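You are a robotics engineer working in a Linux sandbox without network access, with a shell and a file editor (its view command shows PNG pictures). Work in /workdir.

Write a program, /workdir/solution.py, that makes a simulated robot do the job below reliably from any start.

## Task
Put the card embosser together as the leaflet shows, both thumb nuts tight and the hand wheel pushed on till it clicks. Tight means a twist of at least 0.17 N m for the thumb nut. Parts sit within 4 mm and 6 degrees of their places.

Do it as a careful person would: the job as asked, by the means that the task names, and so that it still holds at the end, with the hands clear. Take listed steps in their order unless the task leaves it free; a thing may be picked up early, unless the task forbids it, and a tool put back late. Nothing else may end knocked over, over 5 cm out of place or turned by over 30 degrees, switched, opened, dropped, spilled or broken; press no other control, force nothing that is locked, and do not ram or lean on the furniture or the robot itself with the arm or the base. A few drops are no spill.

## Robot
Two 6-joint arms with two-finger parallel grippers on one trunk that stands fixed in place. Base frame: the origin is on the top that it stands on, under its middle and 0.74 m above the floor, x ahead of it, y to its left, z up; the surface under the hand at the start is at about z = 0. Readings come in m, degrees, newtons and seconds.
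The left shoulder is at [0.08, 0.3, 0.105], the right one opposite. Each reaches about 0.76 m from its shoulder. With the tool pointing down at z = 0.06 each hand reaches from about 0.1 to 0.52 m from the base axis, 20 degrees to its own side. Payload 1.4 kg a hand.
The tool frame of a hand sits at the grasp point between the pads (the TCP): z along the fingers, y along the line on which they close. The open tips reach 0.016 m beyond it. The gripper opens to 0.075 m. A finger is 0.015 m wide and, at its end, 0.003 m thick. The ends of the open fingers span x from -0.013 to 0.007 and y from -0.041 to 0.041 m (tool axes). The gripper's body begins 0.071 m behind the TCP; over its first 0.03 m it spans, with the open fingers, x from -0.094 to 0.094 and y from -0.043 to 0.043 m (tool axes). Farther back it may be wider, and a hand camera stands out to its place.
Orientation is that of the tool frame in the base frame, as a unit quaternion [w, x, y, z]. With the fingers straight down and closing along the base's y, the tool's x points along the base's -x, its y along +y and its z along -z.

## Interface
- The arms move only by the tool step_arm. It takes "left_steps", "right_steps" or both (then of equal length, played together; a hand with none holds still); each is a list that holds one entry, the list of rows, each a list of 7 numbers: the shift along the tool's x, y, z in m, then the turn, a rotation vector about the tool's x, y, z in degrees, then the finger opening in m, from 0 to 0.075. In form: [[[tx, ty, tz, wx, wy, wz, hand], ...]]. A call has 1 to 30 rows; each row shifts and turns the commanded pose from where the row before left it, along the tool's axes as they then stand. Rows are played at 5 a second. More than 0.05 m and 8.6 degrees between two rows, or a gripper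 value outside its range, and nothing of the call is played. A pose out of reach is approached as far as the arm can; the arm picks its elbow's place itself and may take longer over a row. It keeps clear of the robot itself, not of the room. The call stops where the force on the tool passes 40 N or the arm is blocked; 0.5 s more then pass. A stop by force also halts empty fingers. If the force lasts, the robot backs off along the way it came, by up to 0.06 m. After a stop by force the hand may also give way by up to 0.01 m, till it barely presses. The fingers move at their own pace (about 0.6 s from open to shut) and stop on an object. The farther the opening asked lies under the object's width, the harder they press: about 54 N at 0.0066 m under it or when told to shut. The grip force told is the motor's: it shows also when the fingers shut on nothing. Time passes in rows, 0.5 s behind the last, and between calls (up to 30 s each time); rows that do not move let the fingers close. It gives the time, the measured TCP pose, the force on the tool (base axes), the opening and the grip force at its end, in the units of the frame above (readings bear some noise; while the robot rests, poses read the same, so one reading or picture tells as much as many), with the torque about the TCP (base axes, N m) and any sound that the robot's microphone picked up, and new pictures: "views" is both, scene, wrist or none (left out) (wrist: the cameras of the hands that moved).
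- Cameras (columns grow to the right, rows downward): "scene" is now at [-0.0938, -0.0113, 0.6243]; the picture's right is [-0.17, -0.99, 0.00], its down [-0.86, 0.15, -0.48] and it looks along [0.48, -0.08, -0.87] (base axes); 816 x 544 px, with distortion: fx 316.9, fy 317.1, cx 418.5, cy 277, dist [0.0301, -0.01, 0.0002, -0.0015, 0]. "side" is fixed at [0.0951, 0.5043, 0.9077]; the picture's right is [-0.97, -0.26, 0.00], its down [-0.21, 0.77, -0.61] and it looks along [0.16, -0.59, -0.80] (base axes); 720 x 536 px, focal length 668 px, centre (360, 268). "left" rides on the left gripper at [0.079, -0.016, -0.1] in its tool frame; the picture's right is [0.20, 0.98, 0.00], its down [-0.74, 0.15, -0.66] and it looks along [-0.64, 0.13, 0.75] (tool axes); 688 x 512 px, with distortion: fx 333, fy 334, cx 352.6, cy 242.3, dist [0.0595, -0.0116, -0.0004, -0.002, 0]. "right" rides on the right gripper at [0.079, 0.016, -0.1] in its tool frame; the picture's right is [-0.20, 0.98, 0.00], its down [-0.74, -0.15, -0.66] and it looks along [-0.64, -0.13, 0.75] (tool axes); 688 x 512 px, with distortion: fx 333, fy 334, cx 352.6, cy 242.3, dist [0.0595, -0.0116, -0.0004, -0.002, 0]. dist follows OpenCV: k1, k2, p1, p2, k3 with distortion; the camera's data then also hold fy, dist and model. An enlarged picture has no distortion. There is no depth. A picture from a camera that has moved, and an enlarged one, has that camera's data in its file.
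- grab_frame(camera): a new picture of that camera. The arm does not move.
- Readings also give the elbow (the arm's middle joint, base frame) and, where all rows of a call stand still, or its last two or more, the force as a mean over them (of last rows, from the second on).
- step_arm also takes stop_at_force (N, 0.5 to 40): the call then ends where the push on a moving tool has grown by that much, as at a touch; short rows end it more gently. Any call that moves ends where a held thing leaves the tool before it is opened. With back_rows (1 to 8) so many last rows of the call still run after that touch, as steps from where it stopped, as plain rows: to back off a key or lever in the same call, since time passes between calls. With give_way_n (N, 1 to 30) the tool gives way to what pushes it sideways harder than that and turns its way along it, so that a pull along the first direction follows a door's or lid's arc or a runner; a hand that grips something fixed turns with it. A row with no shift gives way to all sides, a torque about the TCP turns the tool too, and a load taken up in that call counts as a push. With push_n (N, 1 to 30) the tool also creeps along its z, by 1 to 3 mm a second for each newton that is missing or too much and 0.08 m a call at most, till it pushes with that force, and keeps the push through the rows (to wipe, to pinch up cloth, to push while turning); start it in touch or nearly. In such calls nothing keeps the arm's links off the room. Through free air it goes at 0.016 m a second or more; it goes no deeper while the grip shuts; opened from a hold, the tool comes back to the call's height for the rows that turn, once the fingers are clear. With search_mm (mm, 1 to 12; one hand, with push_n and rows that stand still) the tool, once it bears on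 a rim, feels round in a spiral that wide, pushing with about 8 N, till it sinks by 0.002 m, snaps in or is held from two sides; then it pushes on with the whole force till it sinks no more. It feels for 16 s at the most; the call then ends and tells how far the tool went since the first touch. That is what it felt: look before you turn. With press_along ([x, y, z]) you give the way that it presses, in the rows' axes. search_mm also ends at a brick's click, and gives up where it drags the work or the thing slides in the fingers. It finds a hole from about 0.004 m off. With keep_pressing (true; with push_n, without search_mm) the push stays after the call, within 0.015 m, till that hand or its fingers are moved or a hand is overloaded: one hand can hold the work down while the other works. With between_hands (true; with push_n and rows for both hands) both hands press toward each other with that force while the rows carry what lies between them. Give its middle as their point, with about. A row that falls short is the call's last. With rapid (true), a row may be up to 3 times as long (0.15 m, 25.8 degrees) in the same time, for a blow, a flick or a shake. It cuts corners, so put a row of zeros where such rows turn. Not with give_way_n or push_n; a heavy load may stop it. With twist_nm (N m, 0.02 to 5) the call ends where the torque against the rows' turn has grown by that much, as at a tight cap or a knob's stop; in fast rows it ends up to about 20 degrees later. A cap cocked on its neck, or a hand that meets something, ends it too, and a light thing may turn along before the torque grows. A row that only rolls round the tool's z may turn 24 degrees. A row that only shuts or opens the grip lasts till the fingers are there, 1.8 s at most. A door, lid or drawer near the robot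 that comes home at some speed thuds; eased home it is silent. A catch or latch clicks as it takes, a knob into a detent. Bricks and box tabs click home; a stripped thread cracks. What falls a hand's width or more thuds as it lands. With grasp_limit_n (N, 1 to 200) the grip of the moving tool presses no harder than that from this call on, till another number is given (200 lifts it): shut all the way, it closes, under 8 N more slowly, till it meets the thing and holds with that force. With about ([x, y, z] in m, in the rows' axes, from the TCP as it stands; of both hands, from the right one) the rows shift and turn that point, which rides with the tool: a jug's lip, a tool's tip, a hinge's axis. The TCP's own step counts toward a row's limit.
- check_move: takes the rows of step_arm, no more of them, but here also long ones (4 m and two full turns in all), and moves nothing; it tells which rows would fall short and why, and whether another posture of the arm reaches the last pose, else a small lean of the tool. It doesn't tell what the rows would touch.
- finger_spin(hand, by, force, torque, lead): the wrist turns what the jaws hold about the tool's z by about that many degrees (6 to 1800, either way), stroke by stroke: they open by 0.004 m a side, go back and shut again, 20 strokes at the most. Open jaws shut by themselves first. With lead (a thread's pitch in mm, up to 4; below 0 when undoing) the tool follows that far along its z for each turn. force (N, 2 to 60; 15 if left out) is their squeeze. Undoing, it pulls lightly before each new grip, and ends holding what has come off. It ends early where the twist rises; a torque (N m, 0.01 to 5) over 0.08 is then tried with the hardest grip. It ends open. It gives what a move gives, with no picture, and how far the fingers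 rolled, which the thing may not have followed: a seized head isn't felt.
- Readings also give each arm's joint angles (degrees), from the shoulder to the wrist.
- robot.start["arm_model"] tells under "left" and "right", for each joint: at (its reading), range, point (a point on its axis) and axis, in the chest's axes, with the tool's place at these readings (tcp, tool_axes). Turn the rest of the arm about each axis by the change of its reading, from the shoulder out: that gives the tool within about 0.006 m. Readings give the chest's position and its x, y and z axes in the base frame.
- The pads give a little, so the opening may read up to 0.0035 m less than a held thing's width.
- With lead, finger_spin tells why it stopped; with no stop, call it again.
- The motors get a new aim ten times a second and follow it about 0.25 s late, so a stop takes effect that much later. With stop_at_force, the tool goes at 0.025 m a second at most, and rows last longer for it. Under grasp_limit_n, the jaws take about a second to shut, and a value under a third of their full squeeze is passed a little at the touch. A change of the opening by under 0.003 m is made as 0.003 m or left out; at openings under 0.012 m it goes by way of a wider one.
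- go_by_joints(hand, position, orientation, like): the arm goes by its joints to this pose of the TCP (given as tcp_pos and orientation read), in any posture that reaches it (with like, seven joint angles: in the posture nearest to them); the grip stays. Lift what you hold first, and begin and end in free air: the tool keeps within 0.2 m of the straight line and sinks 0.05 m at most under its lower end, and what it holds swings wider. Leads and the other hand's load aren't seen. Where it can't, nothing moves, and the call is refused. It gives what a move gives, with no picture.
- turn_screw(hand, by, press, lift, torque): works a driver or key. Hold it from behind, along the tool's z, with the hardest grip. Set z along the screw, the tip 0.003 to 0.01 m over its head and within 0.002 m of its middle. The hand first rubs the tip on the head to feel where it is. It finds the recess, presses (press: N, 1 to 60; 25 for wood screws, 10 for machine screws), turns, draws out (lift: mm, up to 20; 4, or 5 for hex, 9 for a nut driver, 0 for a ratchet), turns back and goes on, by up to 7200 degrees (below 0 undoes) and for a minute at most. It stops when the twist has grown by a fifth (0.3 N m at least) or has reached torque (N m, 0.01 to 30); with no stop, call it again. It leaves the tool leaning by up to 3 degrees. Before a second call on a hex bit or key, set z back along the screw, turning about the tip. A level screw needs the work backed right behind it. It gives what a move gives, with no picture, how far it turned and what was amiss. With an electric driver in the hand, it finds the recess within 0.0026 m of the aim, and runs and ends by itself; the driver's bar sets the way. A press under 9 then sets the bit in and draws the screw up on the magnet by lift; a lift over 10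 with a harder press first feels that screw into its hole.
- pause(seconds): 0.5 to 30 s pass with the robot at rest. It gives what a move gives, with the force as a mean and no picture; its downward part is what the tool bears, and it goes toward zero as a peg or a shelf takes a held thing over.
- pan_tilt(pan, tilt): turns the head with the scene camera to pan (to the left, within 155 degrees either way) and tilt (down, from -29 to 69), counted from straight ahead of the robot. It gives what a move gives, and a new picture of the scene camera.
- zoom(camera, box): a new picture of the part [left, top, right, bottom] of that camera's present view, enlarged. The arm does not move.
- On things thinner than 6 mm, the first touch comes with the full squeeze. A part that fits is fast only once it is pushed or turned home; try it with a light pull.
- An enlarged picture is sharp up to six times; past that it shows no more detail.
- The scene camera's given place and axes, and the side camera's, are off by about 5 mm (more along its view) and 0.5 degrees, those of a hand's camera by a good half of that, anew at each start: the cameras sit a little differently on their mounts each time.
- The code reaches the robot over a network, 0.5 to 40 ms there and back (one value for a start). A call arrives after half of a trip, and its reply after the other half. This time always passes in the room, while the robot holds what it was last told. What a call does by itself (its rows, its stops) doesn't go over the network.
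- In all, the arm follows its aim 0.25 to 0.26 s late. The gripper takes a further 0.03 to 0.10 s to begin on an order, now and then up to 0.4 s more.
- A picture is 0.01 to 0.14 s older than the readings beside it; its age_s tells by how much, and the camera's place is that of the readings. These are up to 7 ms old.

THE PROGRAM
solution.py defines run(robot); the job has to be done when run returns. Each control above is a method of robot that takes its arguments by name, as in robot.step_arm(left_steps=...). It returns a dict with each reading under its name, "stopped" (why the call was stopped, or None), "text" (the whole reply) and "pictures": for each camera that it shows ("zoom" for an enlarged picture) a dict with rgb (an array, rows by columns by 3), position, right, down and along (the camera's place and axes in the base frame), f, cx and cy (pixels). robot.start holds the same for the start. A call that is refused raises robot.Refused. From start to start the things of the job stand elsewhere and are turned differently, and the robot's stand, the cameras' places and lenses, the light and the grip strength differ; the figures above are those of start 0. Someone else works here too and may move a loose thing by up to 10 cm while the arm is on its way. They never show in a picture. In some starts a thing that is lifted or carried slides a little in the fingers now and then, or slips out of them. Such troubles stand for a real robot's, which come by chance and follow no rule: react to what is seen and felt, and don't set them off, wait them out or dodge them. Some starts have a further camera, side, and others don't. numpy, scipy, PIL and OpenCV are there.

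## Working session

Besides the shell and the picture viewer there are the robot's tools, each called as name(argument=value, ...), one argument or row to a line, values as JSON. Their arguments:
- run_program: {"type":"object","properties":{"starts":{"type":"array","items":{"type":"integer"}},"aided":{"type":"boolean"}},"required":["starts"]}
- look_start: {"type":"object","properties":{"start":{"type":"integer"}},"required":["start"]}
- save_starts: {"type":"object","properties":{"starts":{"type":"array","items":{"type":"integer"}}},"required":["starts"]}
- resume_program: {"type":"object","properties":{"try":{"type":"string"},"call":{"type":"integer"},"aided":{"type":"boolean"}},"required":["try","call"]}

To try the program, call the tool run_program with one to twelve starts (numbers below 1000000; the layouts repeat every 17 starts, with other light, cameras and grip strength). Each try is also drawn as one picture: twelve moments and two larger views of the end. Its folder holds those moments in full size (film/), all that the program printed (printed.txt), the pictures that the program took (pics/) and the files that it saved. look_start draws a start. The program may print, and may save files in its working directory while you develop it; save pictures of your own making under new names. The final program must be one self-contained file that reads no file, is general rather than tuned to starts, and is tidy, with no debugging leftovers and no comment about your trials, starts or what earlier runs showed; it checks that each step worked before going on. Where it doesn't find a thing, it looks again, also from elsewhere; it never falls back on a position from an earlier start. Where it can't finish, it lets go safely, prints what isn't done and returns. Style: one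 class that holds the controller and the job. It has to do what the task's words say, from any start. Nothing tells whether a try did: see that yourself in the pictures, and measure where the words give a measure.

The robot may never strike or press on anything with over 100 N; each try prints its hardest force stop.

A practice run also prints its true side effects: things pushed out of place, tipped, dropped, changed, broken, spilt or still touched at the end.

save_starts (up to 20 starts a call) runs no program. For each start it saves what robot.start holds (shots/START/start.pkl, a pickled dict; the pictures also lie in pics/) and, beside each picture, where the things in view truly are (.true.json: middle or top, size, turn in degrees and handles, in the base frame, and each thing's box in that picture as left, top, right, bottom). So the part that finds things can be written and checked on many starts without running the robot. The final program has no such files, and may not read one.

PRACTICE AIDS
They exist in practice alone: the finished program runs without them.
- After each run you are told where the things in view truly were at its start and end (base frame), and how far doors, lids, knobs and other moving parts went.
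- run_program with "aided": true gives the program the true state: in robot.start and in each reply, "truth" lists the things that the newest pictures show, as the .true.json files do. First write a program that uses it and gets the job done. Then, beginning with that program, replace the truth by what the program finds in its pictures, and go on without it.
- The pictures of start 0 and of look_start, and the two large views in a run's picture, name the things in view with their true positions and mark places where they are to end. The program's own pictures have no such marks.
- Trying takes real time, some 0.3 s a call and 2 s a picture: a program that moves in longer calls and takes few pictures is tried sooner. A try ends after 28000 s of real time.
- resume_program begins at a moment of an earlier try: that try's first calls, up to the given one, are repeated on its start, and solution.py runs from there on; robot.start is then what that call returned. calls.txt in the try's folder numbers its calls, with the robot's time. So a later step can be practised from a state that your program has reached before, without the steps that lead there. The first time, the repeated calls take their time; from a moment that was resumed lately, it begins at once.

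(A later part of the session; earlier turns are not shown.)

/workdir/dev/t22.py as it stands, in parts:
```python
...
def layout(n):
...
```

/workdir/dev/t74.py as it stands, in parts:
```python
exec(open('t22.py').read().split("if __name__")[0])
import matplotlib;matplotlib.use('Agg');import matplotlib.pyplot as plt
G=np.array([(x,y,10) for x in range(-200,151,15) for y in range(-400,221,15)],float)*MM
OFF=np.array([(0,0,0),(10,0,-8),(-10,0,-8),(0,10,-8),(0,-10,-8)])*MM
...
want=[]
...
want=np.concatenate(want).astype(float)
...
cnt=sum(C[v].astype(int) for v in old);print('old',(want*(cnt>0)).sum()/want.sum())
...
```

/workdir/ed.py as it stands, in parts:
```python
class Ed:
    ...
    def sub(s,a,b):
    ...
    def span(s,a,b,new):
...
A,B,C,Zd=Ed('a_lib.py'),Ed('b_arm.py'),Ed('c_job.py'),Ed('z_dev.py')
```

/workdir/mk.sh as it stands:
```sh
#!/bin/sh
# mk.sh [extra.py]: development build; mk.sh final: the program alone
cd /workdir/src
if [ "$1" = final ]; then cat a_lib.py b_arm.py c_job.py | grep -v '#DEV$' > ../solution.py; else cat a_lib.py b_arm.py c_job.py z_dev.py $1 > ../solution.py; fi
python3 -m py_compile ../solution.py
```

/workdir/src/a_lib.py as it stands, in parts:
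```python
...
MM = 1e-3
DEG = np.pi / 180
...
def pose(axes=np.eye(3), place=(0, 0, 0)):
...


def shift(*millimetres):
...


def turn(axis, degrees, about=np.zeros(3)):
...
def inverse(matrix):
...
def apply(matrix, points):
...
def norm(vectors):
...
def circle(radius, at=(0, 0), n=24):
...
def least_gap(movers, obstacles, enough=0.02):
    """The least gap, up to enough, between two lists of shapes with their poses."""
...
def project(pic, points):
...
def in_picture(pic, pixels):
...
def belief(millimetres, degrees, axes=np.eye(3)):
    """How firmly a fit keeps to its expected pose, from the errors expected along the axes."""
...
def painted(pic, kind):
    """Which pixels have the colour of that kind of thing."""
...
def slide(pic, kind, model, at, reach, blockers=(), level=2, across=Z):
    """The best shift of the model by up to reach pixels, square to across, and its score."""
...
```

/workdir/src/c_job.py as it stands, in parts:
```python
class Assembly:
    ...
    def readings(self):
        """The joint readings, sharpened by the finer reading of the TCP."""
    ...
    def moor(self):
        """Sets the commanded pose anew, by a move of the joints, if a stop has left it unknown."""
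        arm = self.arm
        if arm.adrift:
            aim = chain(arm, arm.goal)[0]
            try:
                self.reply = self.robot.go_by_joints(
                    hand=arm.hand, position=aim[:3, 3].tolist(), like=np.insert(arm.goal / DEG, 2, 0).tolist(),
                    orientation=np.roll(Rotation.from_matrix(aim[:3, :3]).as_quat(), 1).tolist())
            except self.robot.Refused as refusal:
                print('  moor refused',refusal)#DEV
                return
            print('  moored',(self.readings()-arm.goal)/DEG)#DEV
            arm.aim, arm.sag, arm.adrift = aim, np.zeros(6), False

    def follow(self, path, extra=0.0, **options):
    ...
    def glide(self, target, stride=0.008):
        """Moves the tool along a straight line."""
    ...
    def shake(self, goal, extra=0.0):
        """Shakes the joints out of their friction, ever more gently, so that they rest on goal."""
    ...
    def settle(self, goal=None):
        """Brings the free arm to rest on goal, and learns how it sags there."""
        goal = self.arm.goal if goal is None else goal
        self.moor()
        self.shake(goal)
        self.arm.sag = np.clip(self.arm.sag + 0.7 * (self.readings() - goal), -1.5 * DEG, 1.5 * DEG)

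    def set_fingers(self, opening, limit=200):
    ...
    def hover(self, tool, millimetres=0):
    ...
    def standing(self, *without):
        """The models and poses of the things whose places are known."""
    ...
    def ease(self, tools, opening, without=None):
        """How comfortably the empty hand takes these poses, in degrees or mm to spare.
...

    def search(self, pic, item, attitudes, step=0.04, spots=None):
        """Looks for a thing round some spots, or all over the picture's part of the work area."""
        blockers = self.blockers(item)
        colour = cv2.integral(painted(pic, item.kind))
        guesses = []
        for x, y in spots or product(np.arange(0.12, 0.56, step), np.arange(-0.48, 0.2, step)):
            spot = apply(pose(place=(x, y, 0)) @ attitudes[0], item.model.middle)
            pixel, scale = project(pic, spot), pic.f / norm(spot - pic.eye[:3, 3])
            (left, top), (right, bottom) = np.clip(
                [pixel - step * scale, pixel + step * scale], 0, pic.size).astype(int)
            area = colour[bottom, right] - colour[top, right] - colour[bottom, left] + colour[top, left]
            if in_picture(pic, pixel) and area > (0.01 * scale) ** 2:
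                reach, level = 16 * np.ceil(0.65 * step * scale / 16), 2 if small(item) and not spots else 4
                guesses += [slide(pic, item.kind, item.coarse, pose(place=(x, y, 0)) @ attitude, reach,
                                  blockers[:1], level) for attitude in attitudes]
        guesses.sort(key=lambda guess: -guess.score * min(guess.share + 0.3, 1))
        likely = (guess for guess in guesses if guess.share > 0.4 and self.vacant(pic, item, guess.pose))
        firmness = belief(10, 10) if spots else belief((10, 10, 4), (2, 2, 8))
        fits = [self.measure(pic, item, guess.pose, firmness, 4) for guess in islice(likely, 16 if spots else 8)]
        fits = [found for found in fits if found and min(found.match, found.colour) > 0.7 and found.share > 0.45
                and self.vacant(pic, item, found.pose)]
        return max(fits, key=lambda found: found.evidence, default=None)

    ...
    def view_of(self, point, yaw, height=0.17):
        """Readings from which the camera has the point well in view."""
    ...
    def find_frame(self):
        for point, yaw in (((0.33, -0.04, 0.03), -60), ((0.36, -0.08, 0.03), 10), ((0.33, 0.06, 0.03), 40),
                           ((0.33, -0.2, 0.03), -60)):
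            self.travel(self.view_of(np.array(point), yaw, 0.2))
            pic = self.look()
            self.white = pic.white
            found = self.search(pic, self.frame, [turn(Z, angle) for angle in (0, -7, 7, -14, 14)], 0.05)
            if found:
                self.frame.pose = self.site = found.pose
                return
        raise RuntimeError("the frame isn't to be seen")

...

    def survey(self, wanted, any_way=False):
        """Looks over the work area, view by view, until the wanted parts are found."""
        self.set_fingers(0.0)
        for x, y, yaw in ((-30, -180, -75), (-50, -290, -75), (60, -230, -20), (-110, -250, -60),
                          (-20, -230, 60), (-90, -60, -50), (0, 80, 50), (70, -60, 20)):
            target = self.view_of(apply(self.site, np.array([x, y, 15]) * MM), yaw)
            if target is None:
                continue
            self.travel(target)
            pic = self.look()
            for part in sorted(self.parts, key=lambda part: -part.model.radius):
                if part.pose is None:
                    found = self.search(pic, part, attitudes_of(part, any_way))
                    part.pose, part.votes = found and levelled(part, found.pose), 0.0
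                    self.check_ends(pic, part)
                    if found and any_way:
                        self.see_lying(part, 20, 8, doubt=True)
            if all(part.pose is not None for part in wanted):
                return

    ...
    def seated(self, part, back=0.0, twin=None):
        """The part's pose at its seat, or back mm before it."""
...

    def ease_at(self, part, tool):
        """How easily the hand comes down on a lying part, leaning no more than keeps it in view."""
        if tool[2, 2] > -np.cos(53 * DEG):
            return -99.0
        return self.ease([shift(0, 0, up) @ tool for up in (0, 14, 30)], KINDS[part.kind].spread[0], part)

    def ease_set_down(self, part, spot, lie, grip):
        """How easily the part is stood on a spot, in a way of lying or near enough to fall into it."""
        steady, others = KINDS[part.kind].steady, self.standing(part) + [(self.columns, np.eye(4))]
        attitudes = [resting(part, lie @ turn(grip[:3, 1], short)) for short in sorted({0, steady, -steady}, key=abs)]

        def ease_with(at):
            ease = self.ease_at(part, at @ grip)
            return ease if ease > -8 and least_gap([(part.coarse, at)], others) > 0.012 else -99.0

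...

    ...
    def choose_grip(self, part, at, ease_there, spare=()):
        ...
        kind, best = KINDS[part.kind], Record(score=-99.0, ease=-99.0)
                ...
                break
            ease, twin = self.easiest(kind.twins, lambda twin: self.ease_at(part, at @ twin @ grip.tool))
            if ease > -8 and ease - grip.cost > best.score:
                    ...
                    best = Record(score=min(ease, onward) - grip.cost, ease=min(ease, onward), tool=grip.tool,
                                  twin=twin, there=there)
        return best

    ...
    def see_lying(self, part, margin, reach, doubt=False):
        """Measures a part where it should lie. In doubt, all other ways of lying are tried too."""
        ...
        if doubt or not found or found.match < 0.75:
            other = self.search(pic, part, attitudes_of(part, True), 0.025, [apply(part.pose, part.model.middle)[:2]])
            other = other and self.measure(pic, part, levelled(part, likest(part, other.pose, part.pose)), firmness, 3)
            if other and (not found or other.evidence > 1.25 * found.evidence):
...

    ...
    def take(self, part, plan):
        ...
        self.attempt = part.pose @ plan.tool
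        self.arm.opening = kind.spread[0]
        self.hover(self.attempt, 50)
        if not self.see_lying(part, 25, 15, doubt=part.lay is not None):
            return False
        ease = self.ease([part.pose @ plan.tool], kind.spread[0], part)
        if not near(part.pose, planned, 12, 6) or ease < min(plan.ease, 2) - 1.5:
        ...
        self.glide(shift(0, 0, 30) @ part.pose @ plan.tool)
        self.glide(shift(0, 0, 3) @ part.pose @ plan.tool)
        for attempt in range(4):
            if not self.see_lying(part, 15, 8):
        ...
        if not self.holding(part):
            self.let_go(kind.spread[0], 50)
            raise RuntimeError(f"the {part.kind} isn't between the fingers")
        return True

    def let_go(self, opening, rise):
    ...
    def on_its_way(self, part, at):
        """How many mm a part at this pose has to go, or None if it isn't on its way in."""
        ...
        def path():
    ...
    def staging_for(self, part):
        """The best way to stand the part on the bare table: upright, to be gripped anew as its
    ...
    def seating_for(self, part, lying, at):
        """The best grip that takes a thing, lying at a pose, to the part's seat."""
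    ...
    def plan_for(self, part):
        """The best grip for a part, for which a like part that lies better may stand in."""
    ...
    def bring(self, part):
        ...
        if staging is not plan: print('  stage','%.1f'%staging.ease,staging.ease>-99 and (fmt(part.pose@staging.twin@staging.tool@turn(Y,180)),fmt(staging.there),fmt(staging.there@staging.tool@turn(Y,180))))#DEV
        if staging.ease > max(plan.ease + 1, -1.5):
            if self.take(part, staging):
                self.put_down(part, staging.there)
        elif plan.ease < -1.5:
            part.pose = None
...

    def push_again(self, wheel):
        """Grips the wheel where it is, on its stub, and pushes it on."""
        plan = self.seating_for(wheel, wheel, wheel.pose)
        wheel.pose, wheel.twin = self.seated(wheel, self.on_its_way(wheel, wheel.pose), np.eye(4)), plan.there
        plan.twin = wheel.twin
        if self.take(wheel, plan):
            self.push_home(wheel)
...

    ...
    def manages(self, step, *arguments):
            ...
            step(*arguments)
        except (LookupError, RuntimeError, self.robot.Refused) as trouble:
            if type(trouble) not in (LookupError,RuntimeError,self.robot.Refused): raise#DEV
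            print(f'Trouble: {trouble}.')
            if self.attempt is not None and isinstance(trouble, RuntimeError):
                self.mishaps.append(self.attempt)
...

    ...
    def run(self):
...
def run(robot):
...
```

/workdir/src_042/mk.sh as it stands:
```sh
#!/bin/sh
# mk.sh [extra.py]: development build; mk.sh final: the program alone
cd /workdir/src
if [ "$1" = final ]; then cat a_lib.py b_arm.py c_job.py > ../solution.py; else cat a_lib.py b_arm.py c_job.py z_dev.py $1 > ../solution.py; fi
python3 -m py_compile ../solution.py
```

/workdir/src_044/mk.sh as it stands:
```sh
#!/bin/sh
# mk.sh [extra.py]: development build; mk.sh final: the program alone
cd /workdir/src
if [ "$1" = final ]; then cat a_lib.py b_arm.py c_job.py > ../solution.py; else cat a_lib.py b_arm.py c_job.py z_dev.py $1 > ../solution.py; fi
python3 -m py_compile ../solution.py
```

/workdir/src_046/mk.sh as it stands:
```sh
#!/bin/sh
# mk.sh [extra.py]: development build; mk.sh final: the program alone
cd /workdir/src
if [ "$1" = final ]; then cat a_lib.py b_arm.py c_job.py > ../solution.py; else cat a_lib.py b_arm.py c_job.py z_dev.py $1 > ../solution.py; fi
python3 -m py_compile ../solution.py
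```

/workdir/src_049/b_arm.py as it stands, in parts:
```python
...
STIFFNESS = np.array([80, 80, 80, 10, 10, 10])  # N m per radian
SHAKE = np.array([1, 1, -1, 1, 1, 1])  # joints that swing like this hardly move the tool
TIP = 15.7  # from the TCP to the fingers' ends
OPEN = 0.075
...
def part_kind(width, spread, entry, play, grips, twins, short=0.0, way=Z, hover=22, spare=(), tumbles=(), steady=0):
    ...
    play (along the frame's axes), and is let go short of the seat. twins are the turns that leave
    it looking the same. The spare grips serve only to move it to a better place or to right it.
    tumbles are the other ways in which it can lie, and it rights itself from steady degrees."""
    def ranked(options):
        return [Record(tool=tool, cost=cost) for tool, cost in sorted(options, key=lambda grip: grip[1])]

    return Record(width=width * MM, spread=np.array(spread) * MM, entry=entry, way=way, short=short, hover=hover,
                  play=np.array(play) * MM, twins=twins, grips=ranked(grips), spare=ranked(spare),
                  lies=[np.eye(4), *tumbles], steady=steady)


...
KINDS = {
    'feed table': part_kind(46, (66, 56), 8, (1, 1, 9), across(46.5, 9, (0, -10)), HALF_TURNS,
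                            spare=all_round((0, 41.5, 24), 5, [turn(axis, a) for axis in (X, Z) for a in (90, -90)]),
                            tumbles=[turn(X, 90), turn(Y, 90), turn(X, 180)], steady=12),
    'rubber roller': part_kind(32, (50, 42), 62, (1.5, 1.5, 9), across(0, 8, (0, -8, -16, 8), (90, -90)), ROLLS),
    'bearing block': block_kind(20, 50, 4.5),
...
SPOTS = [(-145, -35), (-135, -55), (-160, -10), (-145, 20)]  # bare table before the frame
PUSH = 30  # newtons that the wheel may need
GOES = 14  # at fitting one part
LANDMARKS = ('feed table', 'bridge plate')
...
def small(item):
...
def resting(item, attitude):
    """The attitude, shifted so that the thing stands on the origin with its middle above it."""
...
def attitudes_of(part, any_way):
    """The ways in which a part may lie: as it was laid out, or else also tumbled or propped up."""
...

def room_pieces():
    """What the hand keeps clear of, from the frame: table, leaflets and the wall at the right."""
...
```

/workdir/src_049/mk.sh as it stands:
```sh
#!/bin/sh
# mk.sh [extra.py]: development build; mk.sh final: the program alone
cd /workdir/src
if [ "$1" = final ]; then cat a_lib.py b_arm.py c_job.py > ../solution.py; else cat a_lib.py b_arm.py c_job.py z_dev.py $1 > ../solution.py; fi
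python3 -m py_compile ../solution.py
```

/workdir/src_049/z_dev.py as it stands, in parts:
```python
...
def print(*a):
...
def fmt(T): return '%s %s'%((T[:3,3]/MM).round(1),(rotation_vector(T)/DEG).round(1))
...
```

```bash
cd /workdir/dev && python3 - <<'E'
s=open('t74.py').read()
s=s.replace("import matplotlib;matplotlib.use('Agg');import matplotlib.pyplot as plt\n","")
s=s[:s.index("fig,ax=")]+'''
im=np.full((400,1400,3),255,np.uint8)
for k in (0,1):
    s=slice(k*len(G),(k+1)*len(G))
    for g,w,c in zip(G/MM,want[s],cnt[s]):
        if w: cv2.circle(im,(int(k*700+240-g[1]),int(170-g[0])),5,[(0,0,255),(0,200,255),(0,200,0),(0,100,0)][min(c,3)],-1)
cv2.imwrite('../v/a.png',im)
'''
open('t74.py','w').write(s)
E
time python3 t74.py
```

```text
old 0.0
(50, 140, -20) 0.012 0.0
(90, 140, -20) 0.023 0.0
(-70, 140, 10) 0.034 0.0
(-30, 140, 10) 0.045 0.0
(90, 100, 130) 0.05 0.0
(50, 100, -20) 0.054 0.0
(90, -60, 90) 0.057 0.0
(90, 140, 10) 0.061 0.0
(90, 140, 130) 0.065 0.0
(10, 140, 10) 0.067 0.004
(50, 140, 10) 0.068 0.007
real	0m10.:00s
user	0m11.115s
sys	0m0.056s
```

View /workdir/v/a.png

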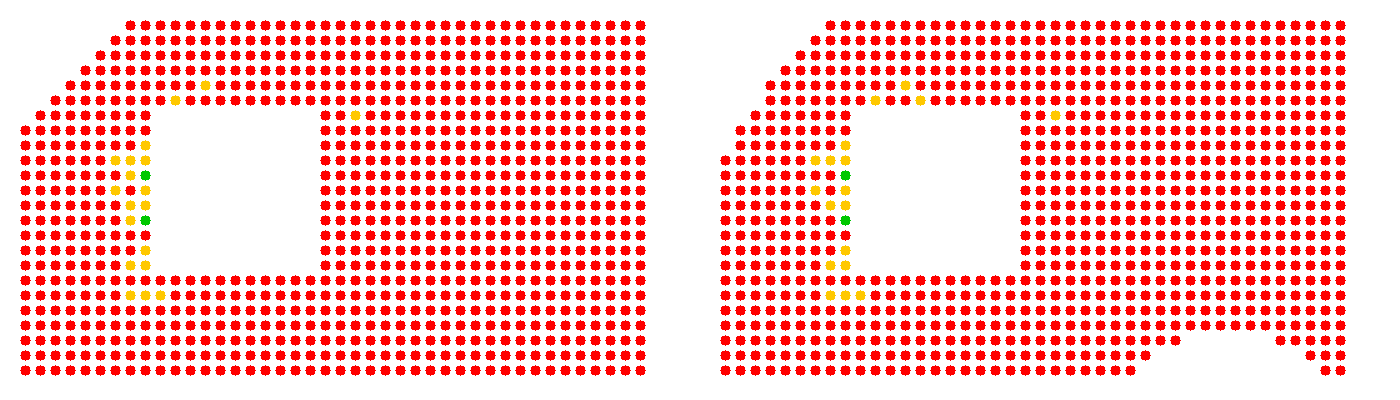

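```bash
cd /workdir/dev && sed -i 's/<0.27)/<0.35)/' t74.py && time python3 t74.py
```

```text
old 0.6720896601590745
(10, -60, 130) 0.629 0.204
(-30, 140, -45) 0.88 0.217
(10, 0, 130) 0.913 0.44
(-150, 140, 10) 0.954 0.551
(10, -120, 130) 0.958 0.735
(10, 140, -45) 0.961 0.826
(90, -240, 10) 0.982 0.838
(-70, -240, -20) 0.987 0.881
(10, 140, 90) 0.994 0.924
(-150, -60, 10) 0.997 0.943
(90, -300, -75) 1.0 0.964
real	0m12.203s
user	0m12.335s
sys	0m0.044s
```

View /workdir/v/a.png

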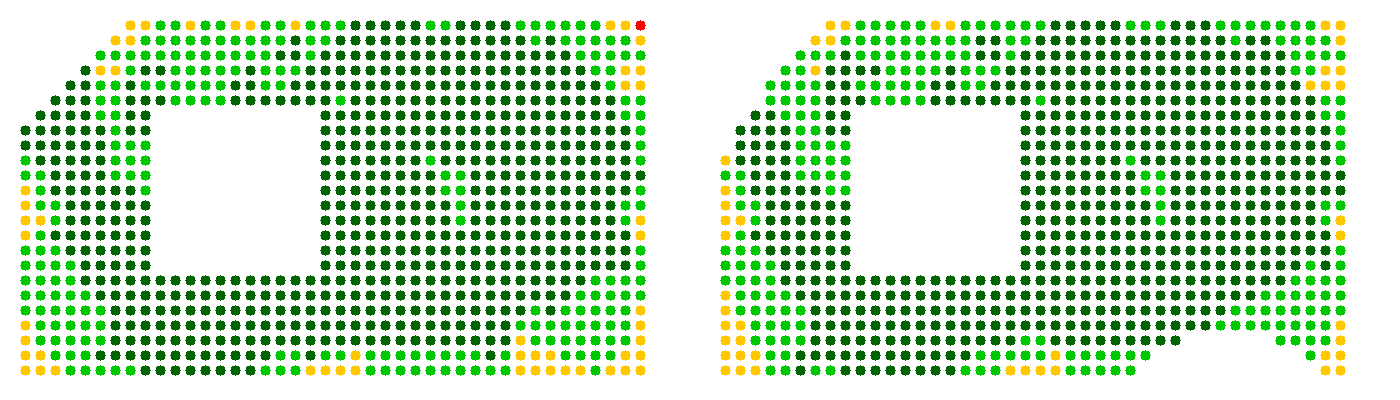

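```bash
cd /workdir && cat ed.py && cat > /tmp/e.py <<'E'
from ed import *
# drift
C.sub("""            arm.aim, arm.sag, arm.adrift = aim, np.zeros(6), False
""","""            arm.aim, arm.sag, arm.empty_sag, arm.adrift = aim, np.zeros(6), np.zeros(6), False
""")
C.sub('''        """Sets the commanded pose anew, by a move of the joints, if a stop has left it unknown."""''',
'''        """Sets the commanded pose anew, by a move of the joints, if it is no longer known."""''')
C.sub('''        """Brings the free arm to rest on goal, and learns how it sags there."""
        goal = self.arm.goal if goal is None else goal
        self.moor()
        self.shake(goal)
        self.arm.sag = np.clip(self.arm.sag + 0.7 * (self.readings() - goal), -1.5 * DEG, 1.5 * DEG)
''','''        """Brings the free arm to rest on goal, and learns how it sags there. More than any load
        explains means that the robot has cut commands short, to keep clear of itself."""
        goal = self.arm.goal if goal is None else goal
        self.moor()
        self.shake(goal)
        sag = self.arm.sag + 0.7 * (self.readings() - goal)
        self.arm.sag = np.clip(sag, -MOST_SAG, MOST_SAG)
        self.arm.adrift |= np.abs(sag).max() > MOST_SAG
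''')
B.sub("""SHAKE = np.array""","""MOST_SAG = 1.5 * DEG
SHAKE = np.array""")
# spreads
B.sub('''    def ranked(options):
        return [Record(tool=tool, cost=cost) for tool, cost in sorted(options, key=lambda grip: grip[1])]

    return Record(width=width * MM, spread=np.array(spread) * MM, entry=entry, way=way, short=short, hover=hover,
                  play=np.array(play) * MM, twins=twins, grips=ranked(grips), spare=ranked(spare),
                  lies=[np.eye(4), *tumbles], steady=steady)
''','''    def ranked(*groups):
        return sorted([Record(tool=tool, cost=cost + extra, spread=opening * MM) for options, opening, extra in groups
                       for tool, cost in options], key=lambda grip: grip.cost)

    return Record(width=width * MM, spread=np.array(spread) * MM, entry=entry, way=way, short=short, hover=hover,
                  play=np.array(play) * MM, twins=twins, grips=ranked((grips, spread[0], 0)),
                  spare=ranked((spare, spread[0], 0), (grips, width + 9, 3), (spare, width + 9, 1)),
                  lies=[np.eye(4), *tumbles], steady=steady)
''')
B.sub('''it looking the same. The spare grips serve only to move it to a better place or to right it.
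    tumbles are the other ways in which it can lie, and it rights itself from steady degrees."""''',
'''it looking the same. The spare grips, and those with a narrow opening for tight places, serve
    only to move it to a better place or to right it. tumbles are the other ways in which it can
    lie, and it rights itself from steady degrees."""''')
C.sub('''    def ease_at(self, part, tool):''','''    def ease_at(self, part, tool, opening):''')
C.sub('''for up in (0, 14, 30)], KINDS[part.kind].spread[0], part)''','''for up in (0, 14, 30)], opening, part)''')
C.sub('''        steady, others = KINDS[part.kind].steady, self.standing(part) + [(self.columns, np.eye(4))]
        attitudes = [resting(part, lie @ turn(grip[:3, 1], short)) for short in sorted({0, steady, -steady}, key=abs)]
''','''        kind, others = KINDS[part.kind], self.standing(part) + [(self.columns, np.eye(4))]
        attitudes = [resting(part, lie @ turn(grip[:3, 1], short))
                     for short in sorted({0, kind.steady, -kind.steady}, key=abs)]
''')
C.sub('''self.ease_at(part, at @ grip)''','''self.ease_at(part, at @ grip, kind.spread[0])''')
C.sub('''self.ease_at(part, at @ twin @ grip.tool))''','''self.ease_at(part, at @ twin @ grip.tool, grip.spread))''')
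C.sub('''                                  twin=twin, there=there)''','''                                  spread=grip.spread, twin=twin, there=there)''')
C.sub('''        self.arm.opening = kind.spread[0]
        self.hover(self.attempt, 50)''','''        self.arm.opening = plan.spread
        self.hover(self.attempt, 50)''')
C.sub('''self.ease([part.pose @ plan.tool], kind.spread[0], part)''','''self.ease([part.pose @ plan.tool], plan.spread, part)''')
C.sub('''        self.glide(shift(0, 0, 3) @ part.pose @ plan.tool)
''','''        if plan.spread < kind.spread[0]:
            self.settle()
            if not self.see_lying(part, 15, 8):
                return False
        self.glide(shift(0, 0, 3) @ part.pose @ plan.tool)
''')
C.sub('''            self.let_go(kind.spread[0], 50)
            raise''','''            self.let_go(plan.spread, 50)
            raise''')
# search on levels
C.span('''    def search(self''','''        guesses.sort(key''','''    def search(self, pic, item, attitudes, spots, step=0.04):
        """Looks for a thing that stands near one of some spots, which lie step apart."""
        blockers, closely = self.blockers(item), len(spots) == 1
        colour = cv2.integral(painted(pic, item.kind))
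        guesses = []
        for spot in spots:
            middle = spot + apply(attitudes[0], item.model.middle)
            pixel, scale = project(pic, middle), pic.f / norm(middle - pic.eye[:3, 3])
            (left, top), (right, bottom) = np.clip(
                [pixel - step * scale, pixel + step * scale], 0, pic.size).astype(int)
            area = colour[bottom, right] - colour[top, right] - colour[bottom, left] + colour[top, left]
            if in_picture(pic, pixel) and area > (0.01 * scale) ** 2:
                reach, level = 16 * np.ceil(0.65 * step * scale / 16), 2 if small(item) and not closely else 4
                guesses += [slide(pic, item.kind, item.coarse, pose(place=spot) @ attitude, reach, blockers[:1], level)
                            for attitude in attitudes]
''')
C.sub("belief(10, 10) if spots else","belief(10, 10) if closely else")
C.sub("islice(likely, 16 if spots else 8)","islice(likely, 16 if closely else 8)")
C.sub("for angle in (0, -7, 7, -14, 14)], 0.05)","for angle in (0, -7, 7, -14, 14)], area(0.05), 0.05)")
C.sub("area = colour[bottom","tinted = colour[bottom")
C.sub("and area > (0.01","and tinted > (0.01")
C.span('''    def survey(self''','''            target = self.view_of(apply(self.site, np.array([x, y, 15])''','''    def survey(self, wanted, any_way=False):
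        """Looks over the work area, view by view, until the wanted parts are found. A part that may
        have fallen any way is looked for first where the hand now is, and also on the frame."""
        self.set_fingers(0.0)
        views, spots = VIEWS, area(0.04)
        if any_way:
            here = apply(inverse(self.site), self.tool()[:3, 3])[:2] / MM
            views = sorted(views, key=lambda view: norm(view[:2] - here))
            spots = np.vstack([spots, apply(self.site, np.array(PERCHES) * MM)])
        for x, y, yaw in views:
''')
C.sub("self.search(pic, part, attitudes_of(part, any_way))","self.search(pic, part, attitudes_of(part, any_way), spots)")
C.sub("""            other = self.search(pic, part, attitudes_of(part, True), 0.025, [apply(part.pose, part.model.middle)[:2]])
""","""            floor = max(apply(part.pose, part.coarse.probes)[:, 2].min() - 0.004, 0)
            spot = np.r_[apply(part.pose, part.model.middle)[:2], floor]
            other = self.search(pic, part, attitudes_of(part, True), [spot], 0.025)
""")
B.sub("""PUSH = 30""","""PERCHES = list(product((-60, -20, 20), (-60, -20, 20, 60), (8, 56, 96)))  # where a part can rest on the frame
VIEWS = [(-30, -180, -75), (-50, -290, -75), (60, -230, -20), (-110, -250, -60), (-20, -230, 60), (-90, -60, -50),
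         (10, -60, 130), (10, 0, 130), (-30, 140, -45), (-150, 140, 10), (10, 140, 90)]  # place and the hand's yaw
PUSH = 30""")
B.sub('''def room_pieces():''','''def area(step):
    """A grid of spots on the table."""
    return np.array(list(product(np.arange(0.12, 0.56, step), np.arange(-0.48, 0.2, step), [0])))


def room_pieces():''')
E
python3 /tmp/e.py && ./mk.sh && grep -n "def search" -A22 src/c_job.py | head -40
```

```text
class Ed:
    def __init__(s,p): s.p='/workdir/src/'+p;s.s=open(s.p).read()
    def sub(s,a,b):
        assert a in s.s,a
        s.s=s.s.replace(a,b);s.save()
    def span(s,a,b,new):
        i=s.s.index(a);j=s.s.index(b,i) if b else len(s.s);s.s=s.s[:i]+new+s.s[j:];s.save()
    def save(s): open(s.p,'w').write(s.s)
A,B,C,Zd=Ed('a_lib.py'),Ed('b_arm.py'),Ed('c_job.py'),Ed('z_dev.py')
280:    def search(self, pic, item, attitudes, spots, step=0.04):
281-        """Looks for a thing that stands near one of some spots, which lie step apart."""
282-        blockers, closely = self.blockers(item), len(spots) == 1
283-        colour = cv2.integral(painted(pic, item.kind))
284-        guesses = []
285-        for spot in spots:
286-            middle = spot + apply(attitudes[0], item.model.middle)
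287-            pixel, scale = project(pic, middle), pic.f / norm(middle - pic.eye[:3, 3])
288-            (left, top), (right, bottom) = np.clip(
289-                [pixel - step * scale, pixel + step * scale], 0, pic.size).astype(int)
290-            tinted = colour[bottom, right] - colour[top, right] - colour[bottom, left] + colour[top, left]
291-            if in_picture(pic, pixel) and tinted > (0.01 * scale) ** 2:
292-                reach, level = 16 * np.ceil(0.65 * step * scale / 16), 2 if small(item) and not closely else 4
293-                guesses += [slide(pic, item.kind, item.coarse, pose(place=spot) @ attitude, reach, blockers[:1], level)
294-                            for attitude in attitudes]
295-        guesses.sort(key=lambda guess: -guess.score * min(guess.share + 0.3, 1))
296-        likely = (guess for guess in guesses if guess.share > 0.4 and self.vacant(pic, item, guess.pose))
297-        firmness = belief(10, 10) if closely else belief((10, 10, 4), (2, 2, 8))
298-        fits = [self.measure(pic, item, guess.pose, firmness, 4) for guess in islice(likely, 16 if closely else 8)]
299-        fits = [found for found in fits if found and min(found.match, found.colour) > 0.7 and found.share > 0.45
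300-                and self.vacant(pic, item, found.pose)]
301-        return max(fits, key=lambda found: found.evidence, default=None)
302-
```

```bash
cd /workdir && cat > /tmp/e.py <<'E'
from ed import *
C.sub("""        plan = self.seating_for(wheel, wheel, wheel.pose)
""","""        plan = self.seating_for(wheel, wheel, wheel.pose)
        if plan.ease < LEAST_EASE:
            raise RuntimeError('the hand wheel is out of reach')
""")
C.sub("max(plan.ease + 1, -1.5)","max(plan.ease + 1, LEAST_EASE)")
C.sub("elif plan.ease < -1.5:","elif plan.ease < LEAST_EASE:")
B.sub("GOES = 14","LEAST_EASE = -1.5  # that the soft arm can make up for\nGOES = 14")
C.sub("""        except (LookupError, RuntimeError, self.robot.Refused) as trouble:
            if type(trouble) not in (LookupError,RuntimeError,self.robot.Refused): raise#DEV
""","""        except Exception as trouble:
            if type(trouble) not in (LookupError,RuntimeError,self.robot.Refused): print('Trouble EXC',traceback.format_exc()[-1200:])#DEV
""")
C.sub("if self.attempt is not None and isinstance(trouble, RuntimeError):","if self.attempt is not None and not isinstance(trouble, LookupError):")
E
python3 /tmp/e.py && ./mk.sh && cat > dev/t75.py <<'E'
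exec(open('t22.py').read().split("if __name__")[0])
rng=np.random.default_rng(int(sys.argv[1]))
for it in range(int(sys.argv[2])):
    n=rng.choice([1,3,2]);j=layout(n);k=rng.choice([2,3,5,6,8,9,10])
    for p in j.parts[:k]: p.pose=j.seated(p);p.fitted=p.seat
    p=j.parts[k];kind=KINDS[p.kind];p.pose=None
    for q in j.parts[k+1:]:
        if q.kind==p.kind: q.pose=None
    while 1:
        x,y=rng.uniform(-130,90),rng.uniform(-115,115);li=rng.integers(len(kind.lies));yaw=rng.uniform(-180,180)
        at=None
        for z in (60,12,0):
            a=j.site@shift(x,y,z+0.3)@turn(Z,yaw)@resting(p,kind.lies[li])
            if z==60 and not(abs(x+54)<22 and abs(y)<43): continue
            if z==12 and not(-87<x<51 and abs(y)<72): continue
            if z==12 and (abs(x+54)<22 and abs(y)<43): break
            if least_gap([(p.coarse,a)],j.standing(p))>-0.0005 and (z or not(-87<x<51 and abs(y)<72)): at=a
            break
        if at is not None and not(z==12 and abs(x)<25 and abs(y)<60): break
    p.pose=at;t=time.time();pl=j.plan_for(p);st=j.staging_for(p) if pl.ease<1 else pl
    print('%-14s k%d %s x %4.0f y %4.0f z %2d lie %d yaw %4.0f gap %4.1f plan %5.1f stage %5.1f spread %s %s %.0fs'%(p.kind,k,'S' if n==2 else 'U',x,y,z,li,yaw,least_gap([(p.coarse,shift(0,0,1)@at)],j.standing(p))/MM,pl.ease,st.ease,getattr(st,'spread',0)*1000,'FAIL' if max(pl.ease,st.ease)<-1.5 else '',time.time()-t),flush=True)
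E
cd dev && (OMP_NUM_THREADS=1 timeout 500 python3 t75.py 1 60 > /tmp/m1.txt 2>&1 & OMP_NUM_THREADS=1 timeout 500 python3 t75.py 2 60 > /tmp/m2.txt 2>&1; wait); sort /tmp/m1.txt /tmp/m2.txt
```

```text
bearing block  k2 S x   37 y  -32 z 12 lie 2 yaw   51 gap  2.0 plan -99.0 stage   0.8 spread 28.4  32s
bearing block  k2 U x   48 y  -36 z 12 lie 2 yaw -109 gap  2.0 plan -99.0 stage   2.8 spread 28.4  23s
bearing block  k2 U x  -45 y  -12 z 60 lie 1 yaw  110 gap  1.3 plan -99.0 stage   2.2 spread 38.0  3s
bearing block  k2 U x  -62 y  -24 z 60 lie 2 yaw -108 gap  1.3 plan -99.0 stage   2.8 spread 38.0  2s
bearing block  k2 U x -122 y   46 z  0 lie 1 yaw  143 gap 15.2 plan -99.0 stage   2.8 spread 38.0  2s
bearing block  k3 S x  -70 y   36 z 60 lie 0 yaw -126 gap  1.3 plan   2.4 stage   2.4 spread 38.0  0s
hand wheel     k10 S x   82 y  -80 z  0 lie 1 yaw   -6 gap  5.2 plan -99.0 stage   1.7 spread 70.0  30s
hand wheel     k10 S x -124 y   58 z  0 lie 2 yaw  -61 gap 10.8 plan -99.0 stage   0.8 spread 70.0  52s
hand wheel     k10 U x   50 y  -88 z  0 lie 0 yaw  168 gap  3.1 plan   2.8 stage   2.8 spread 70.0  1s
hand wheel     k10 U x   72 y   75 z  0 lie 0 yaw  139 gap  5.9 plan -20.7 stage   0.7 spread 70.0  41s
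hand wheel     k10 U x   85 y   26 z  0 lie 2 yaw  -88 gap  7.6 plan -99.0 stage   0.2 spread 60.0  189s
hand wheel     k10 U x  -66 y  -91 z  0 lie 0 yaw -179 gap  8.9 plan   3.3 stage   3.3 spread 70.0  0s
hand wheel     k10 U x -116 y   33 z  0 lie 1 yaw  127 gap  3.1 plan -99.0 stage   0.5 spread 70.0  63s
hand wheel     k10 U x -121 y  -47 z  0 lie 1 yaw  154 gap  7.5 plan -99.0 stage   0.8 spread 70.0  57s
pressure block k5 S x   73 y   -7 z  0 lie 1 yaw -141 gap  6.6 plan -99.0 stage   3.2 spread 28.4  16s
pressure block k5 S x -113 y   -3 z  0 lie 1 yaw -103 gap 12.0 plan -99.0 stage   2.8 spread 38.0  2s
pressure block k5 U x  -18 y   90 z  0 lie 1 yaw   99 gap  6.6 plan -99.0 stage  -1.6 spread 38.0 FAIL 20s
pressure block k5 U x  -23 y  111 z  0 lie 2 yaw  166 gap 20.0 plan -99.0 stage   2.8 spread 38.0  15s
pressure block k5 U x  -45 y  109 z  0 lie 2 yaw   33 gap 20.0 plan -99.0 stage   0.1 spread 28.4  28s
pressure block k5 U x  -46 y    1 z 60 lie 0 yaw   -2 gap  1.3 plan   2.6 stage   2.6 spread 38.0  0s
pressure block k5 U x -119 y  -25 z  0 lie 2 yaw    8 gap 18.9 plan -99.0 stage   2.4 spread 38.0  4s
pressure block k5 U x -129 y  -55 z  0 lie 0 yaw  -28 gap 20.0 plan   2.6 stage   2.6 spread 38.0  0s
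pressure block k6 S x  -86 y   88 z  0 lie 0 yaw   65 gap  2.0 plan   0.5 stage   0.6 spread 38.0  1s
pressure block k6 U x   -3 y  108 z  0 lie 0 yaw   99 gap 20.0 plan  -0.4 stage   2.2 spread 38.0  1s
pressure block k6 U x   47 y   30 z 12 lie 1 yaw   94 gap  2.0 plan -99.0 stage  -5.6 spread 38.0 FAIL 26s
pressure block k6 U x   79 y  -82 z  0 lie 2 yaw  -68 gap 12.9 plan -99.0 stage   2.8 spread 38.0  13s
pressure block k6 U x  -63 y  -11 z 60 lie 2 yaw -132 gap  1.3 plan -99.0 stage   2.8 spread 38.0  3s
pressure block k6 U x -117 y  -67 z  0 lie 2 yaw   23 gap 14.0 plan -99.0 stage   2.4 spread 38.0  4s
pressure block k6 U x -117 y  111 z  0 lie 0 yaw  -19 gap 20.0 plan   2.2 stage   2.2 spread 38.0  0s
thumb nut      k8 S x  -19 y  107 z  0 lie 1 yaw   68 gap 20.0 plan -99.0 stage   3.0 spread 33.0  19s
thumb nut      k8 U x   76 y   58 z  0 lie 1 yaw   27 gap 10.6 plan -99.0 stage  -2.9 spread 42.0 FAIL 34s
thumb nut      k8 U x  -63 y   26 z 60 lie 0 yaw  147 gap  1.3 plan   4.0 stage   4.0 spread 42.0  0s
thumb nut      k8 U x  -76 y   62 z 12 lie 2 yaw  119 gap -0.2 plan -99.0 stage   2.6 spread 42.0  32s
thumb nut      k8 U x  -84 y   93 z  0 lie 1 yaw  -71 gap 10.3 plan -99.0 stage  -3.3 spread 42.0 FAIL 31s
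thumb nut      k8 U x  -88 y  -96 z  0 lie 0 yaw  128 gap 11.2 plan   2.2 stage   2.2 spread 42.0  2s
thumb nut      k9 S x    3 y  108 z  0 lie 1 yaw -164 gap 19.3 plan -99.0 stage  -3.6 spread 42.0 FAIL 32s
thumb nut      k9 S x -108 y  -11 z  0 lie 1 yaw   43 gap  6.4 plan -99.0 stage   2.9 spread 42.0  14s
thumb nut      k9 S x -116 y  -72 z  0 lie 0 yaw   61 gap 15.6 plan   2.1 stage   2.1 spread 42.0  3s
thumb nut      k9 U x    3 y  -89 z  0 lie 0 yaw -173 gap  4.0 plan   1.3 stage   1.3 spread 42.0  3s
thumb nut      k9 U x    5 y   96 z  0 lie 1 yaw   10 gap 10.7 plan -99.0 stage  -3.6 spread 42.0 FAIL 30s
thumb nut      k9 U x   37 y   22 z 12 lie 1 yaw   68 gap  2.0 plan -99.0 stage  -5.2 spread 42.0 FAIL 32s
thumb nut      k9 U x   83 y   42 z  0 lie 1 yaw -113 gap 17.3 plan -99.0 stage  -1.6 spread 33.0 FAIL 30s
thumb nut      k9 U x  -16 y  -88 z  0 lie 0 yaw   44 gap  3.3 plan   1.1 stage   1.1 spread 42.0  3s
thumb nut      k9 U x  -47 y  -18 z 60 lie 2 yaw   59 gap  1.3 plan -99.0 stage   1.7 spread 42.0  56s
thumb nut      k9 U x  -55 y    5 z 60 lie 1 yaw -102 gap  1.3 plan -99.0 stage   1.4 spread 33.0  19s
thumb nut      k9 U x -127 y  -47 z  0 lie 1 yaw  118 gap 20.0 plan -99.0 stage   0.6 spread 42.0  16s
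```

```bash
cd /workdir && cat > dev/x61.py <<'E'
class Dropper(Dev):
    fuse=None;drops=0
    def take(s,part,plan):
        ok=super().take(part,plan);s.fuse=None
        if ok and s.drops<3 and RNG.random()<CHANCE.get(part.kind,0) and s.on_its_way(part,part.pose) is None: s.fuse=int(RNG.integers(6,36))
        return ok
    def let_go(s,*a): s.fuse=None;return super().let_go(*a)
    def play(s,path,extra=0.0,**options):
        if s.held and s.fuse is not None and not options:
            if s.fuse<len(path):
                n=s.fuse;s.fuse=None;ex=np.broadcast_to(extra,(len(path),6));m=min(n+3,len(path))
                if n: super().play(path[:n],ex[:n])
                part=s.held;s.held=None;op=s.arm.opening;s.arm.opening=min(op+0.014,OPEN)
                print('  DROP',s.robot.n,part.kind,fmt(inverse(s.site)@s.tool()@part.grip));s.drops+=1
                super().play(path[n:m],ex[n:m]);s.set_fingers(op);s.held=part
                raise LookupError('dropped on purpose')
            s.fuse-=len(path)
        return super().play(path,extra,**options)
CHANCE={'feed table':0.08,'rubber roller':0.08,'fluted roller':0.08,'bridge plate':0.1,'bearing block':0.3,'pressure block':0.3,'thumb nut':0.3,'hand wheel':0.4}
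def main(job):
    global RNG
    RNG=np.random.default_rng(int(job.robot.start['pictures']['right']['rgb'].sum()));job.__class__=Dropper;job.run()
E
cat sm.sh; ./mk.sh /workdir/dev/x61.py
```

```text
#!/bin/sh
# sm.sh RUNPREFIX: notable events per start
for d in /workdir/runs/$1_start*; do r=$(basename $d); echo "--- $r $(tail -1 $d/log.txt)"; /workdir/lg.sh $r 130 | grep -i "trouble\|trying\|NONE\|^ !\|shaken 1.7\|Error" | grep -v "torque grew\|heard: snap" | uniq -c | sed 's/^ *1 //; s/^ *//' | head -${2:-14} | tr '\n' ';' | cut -c1-900; echo; done
```

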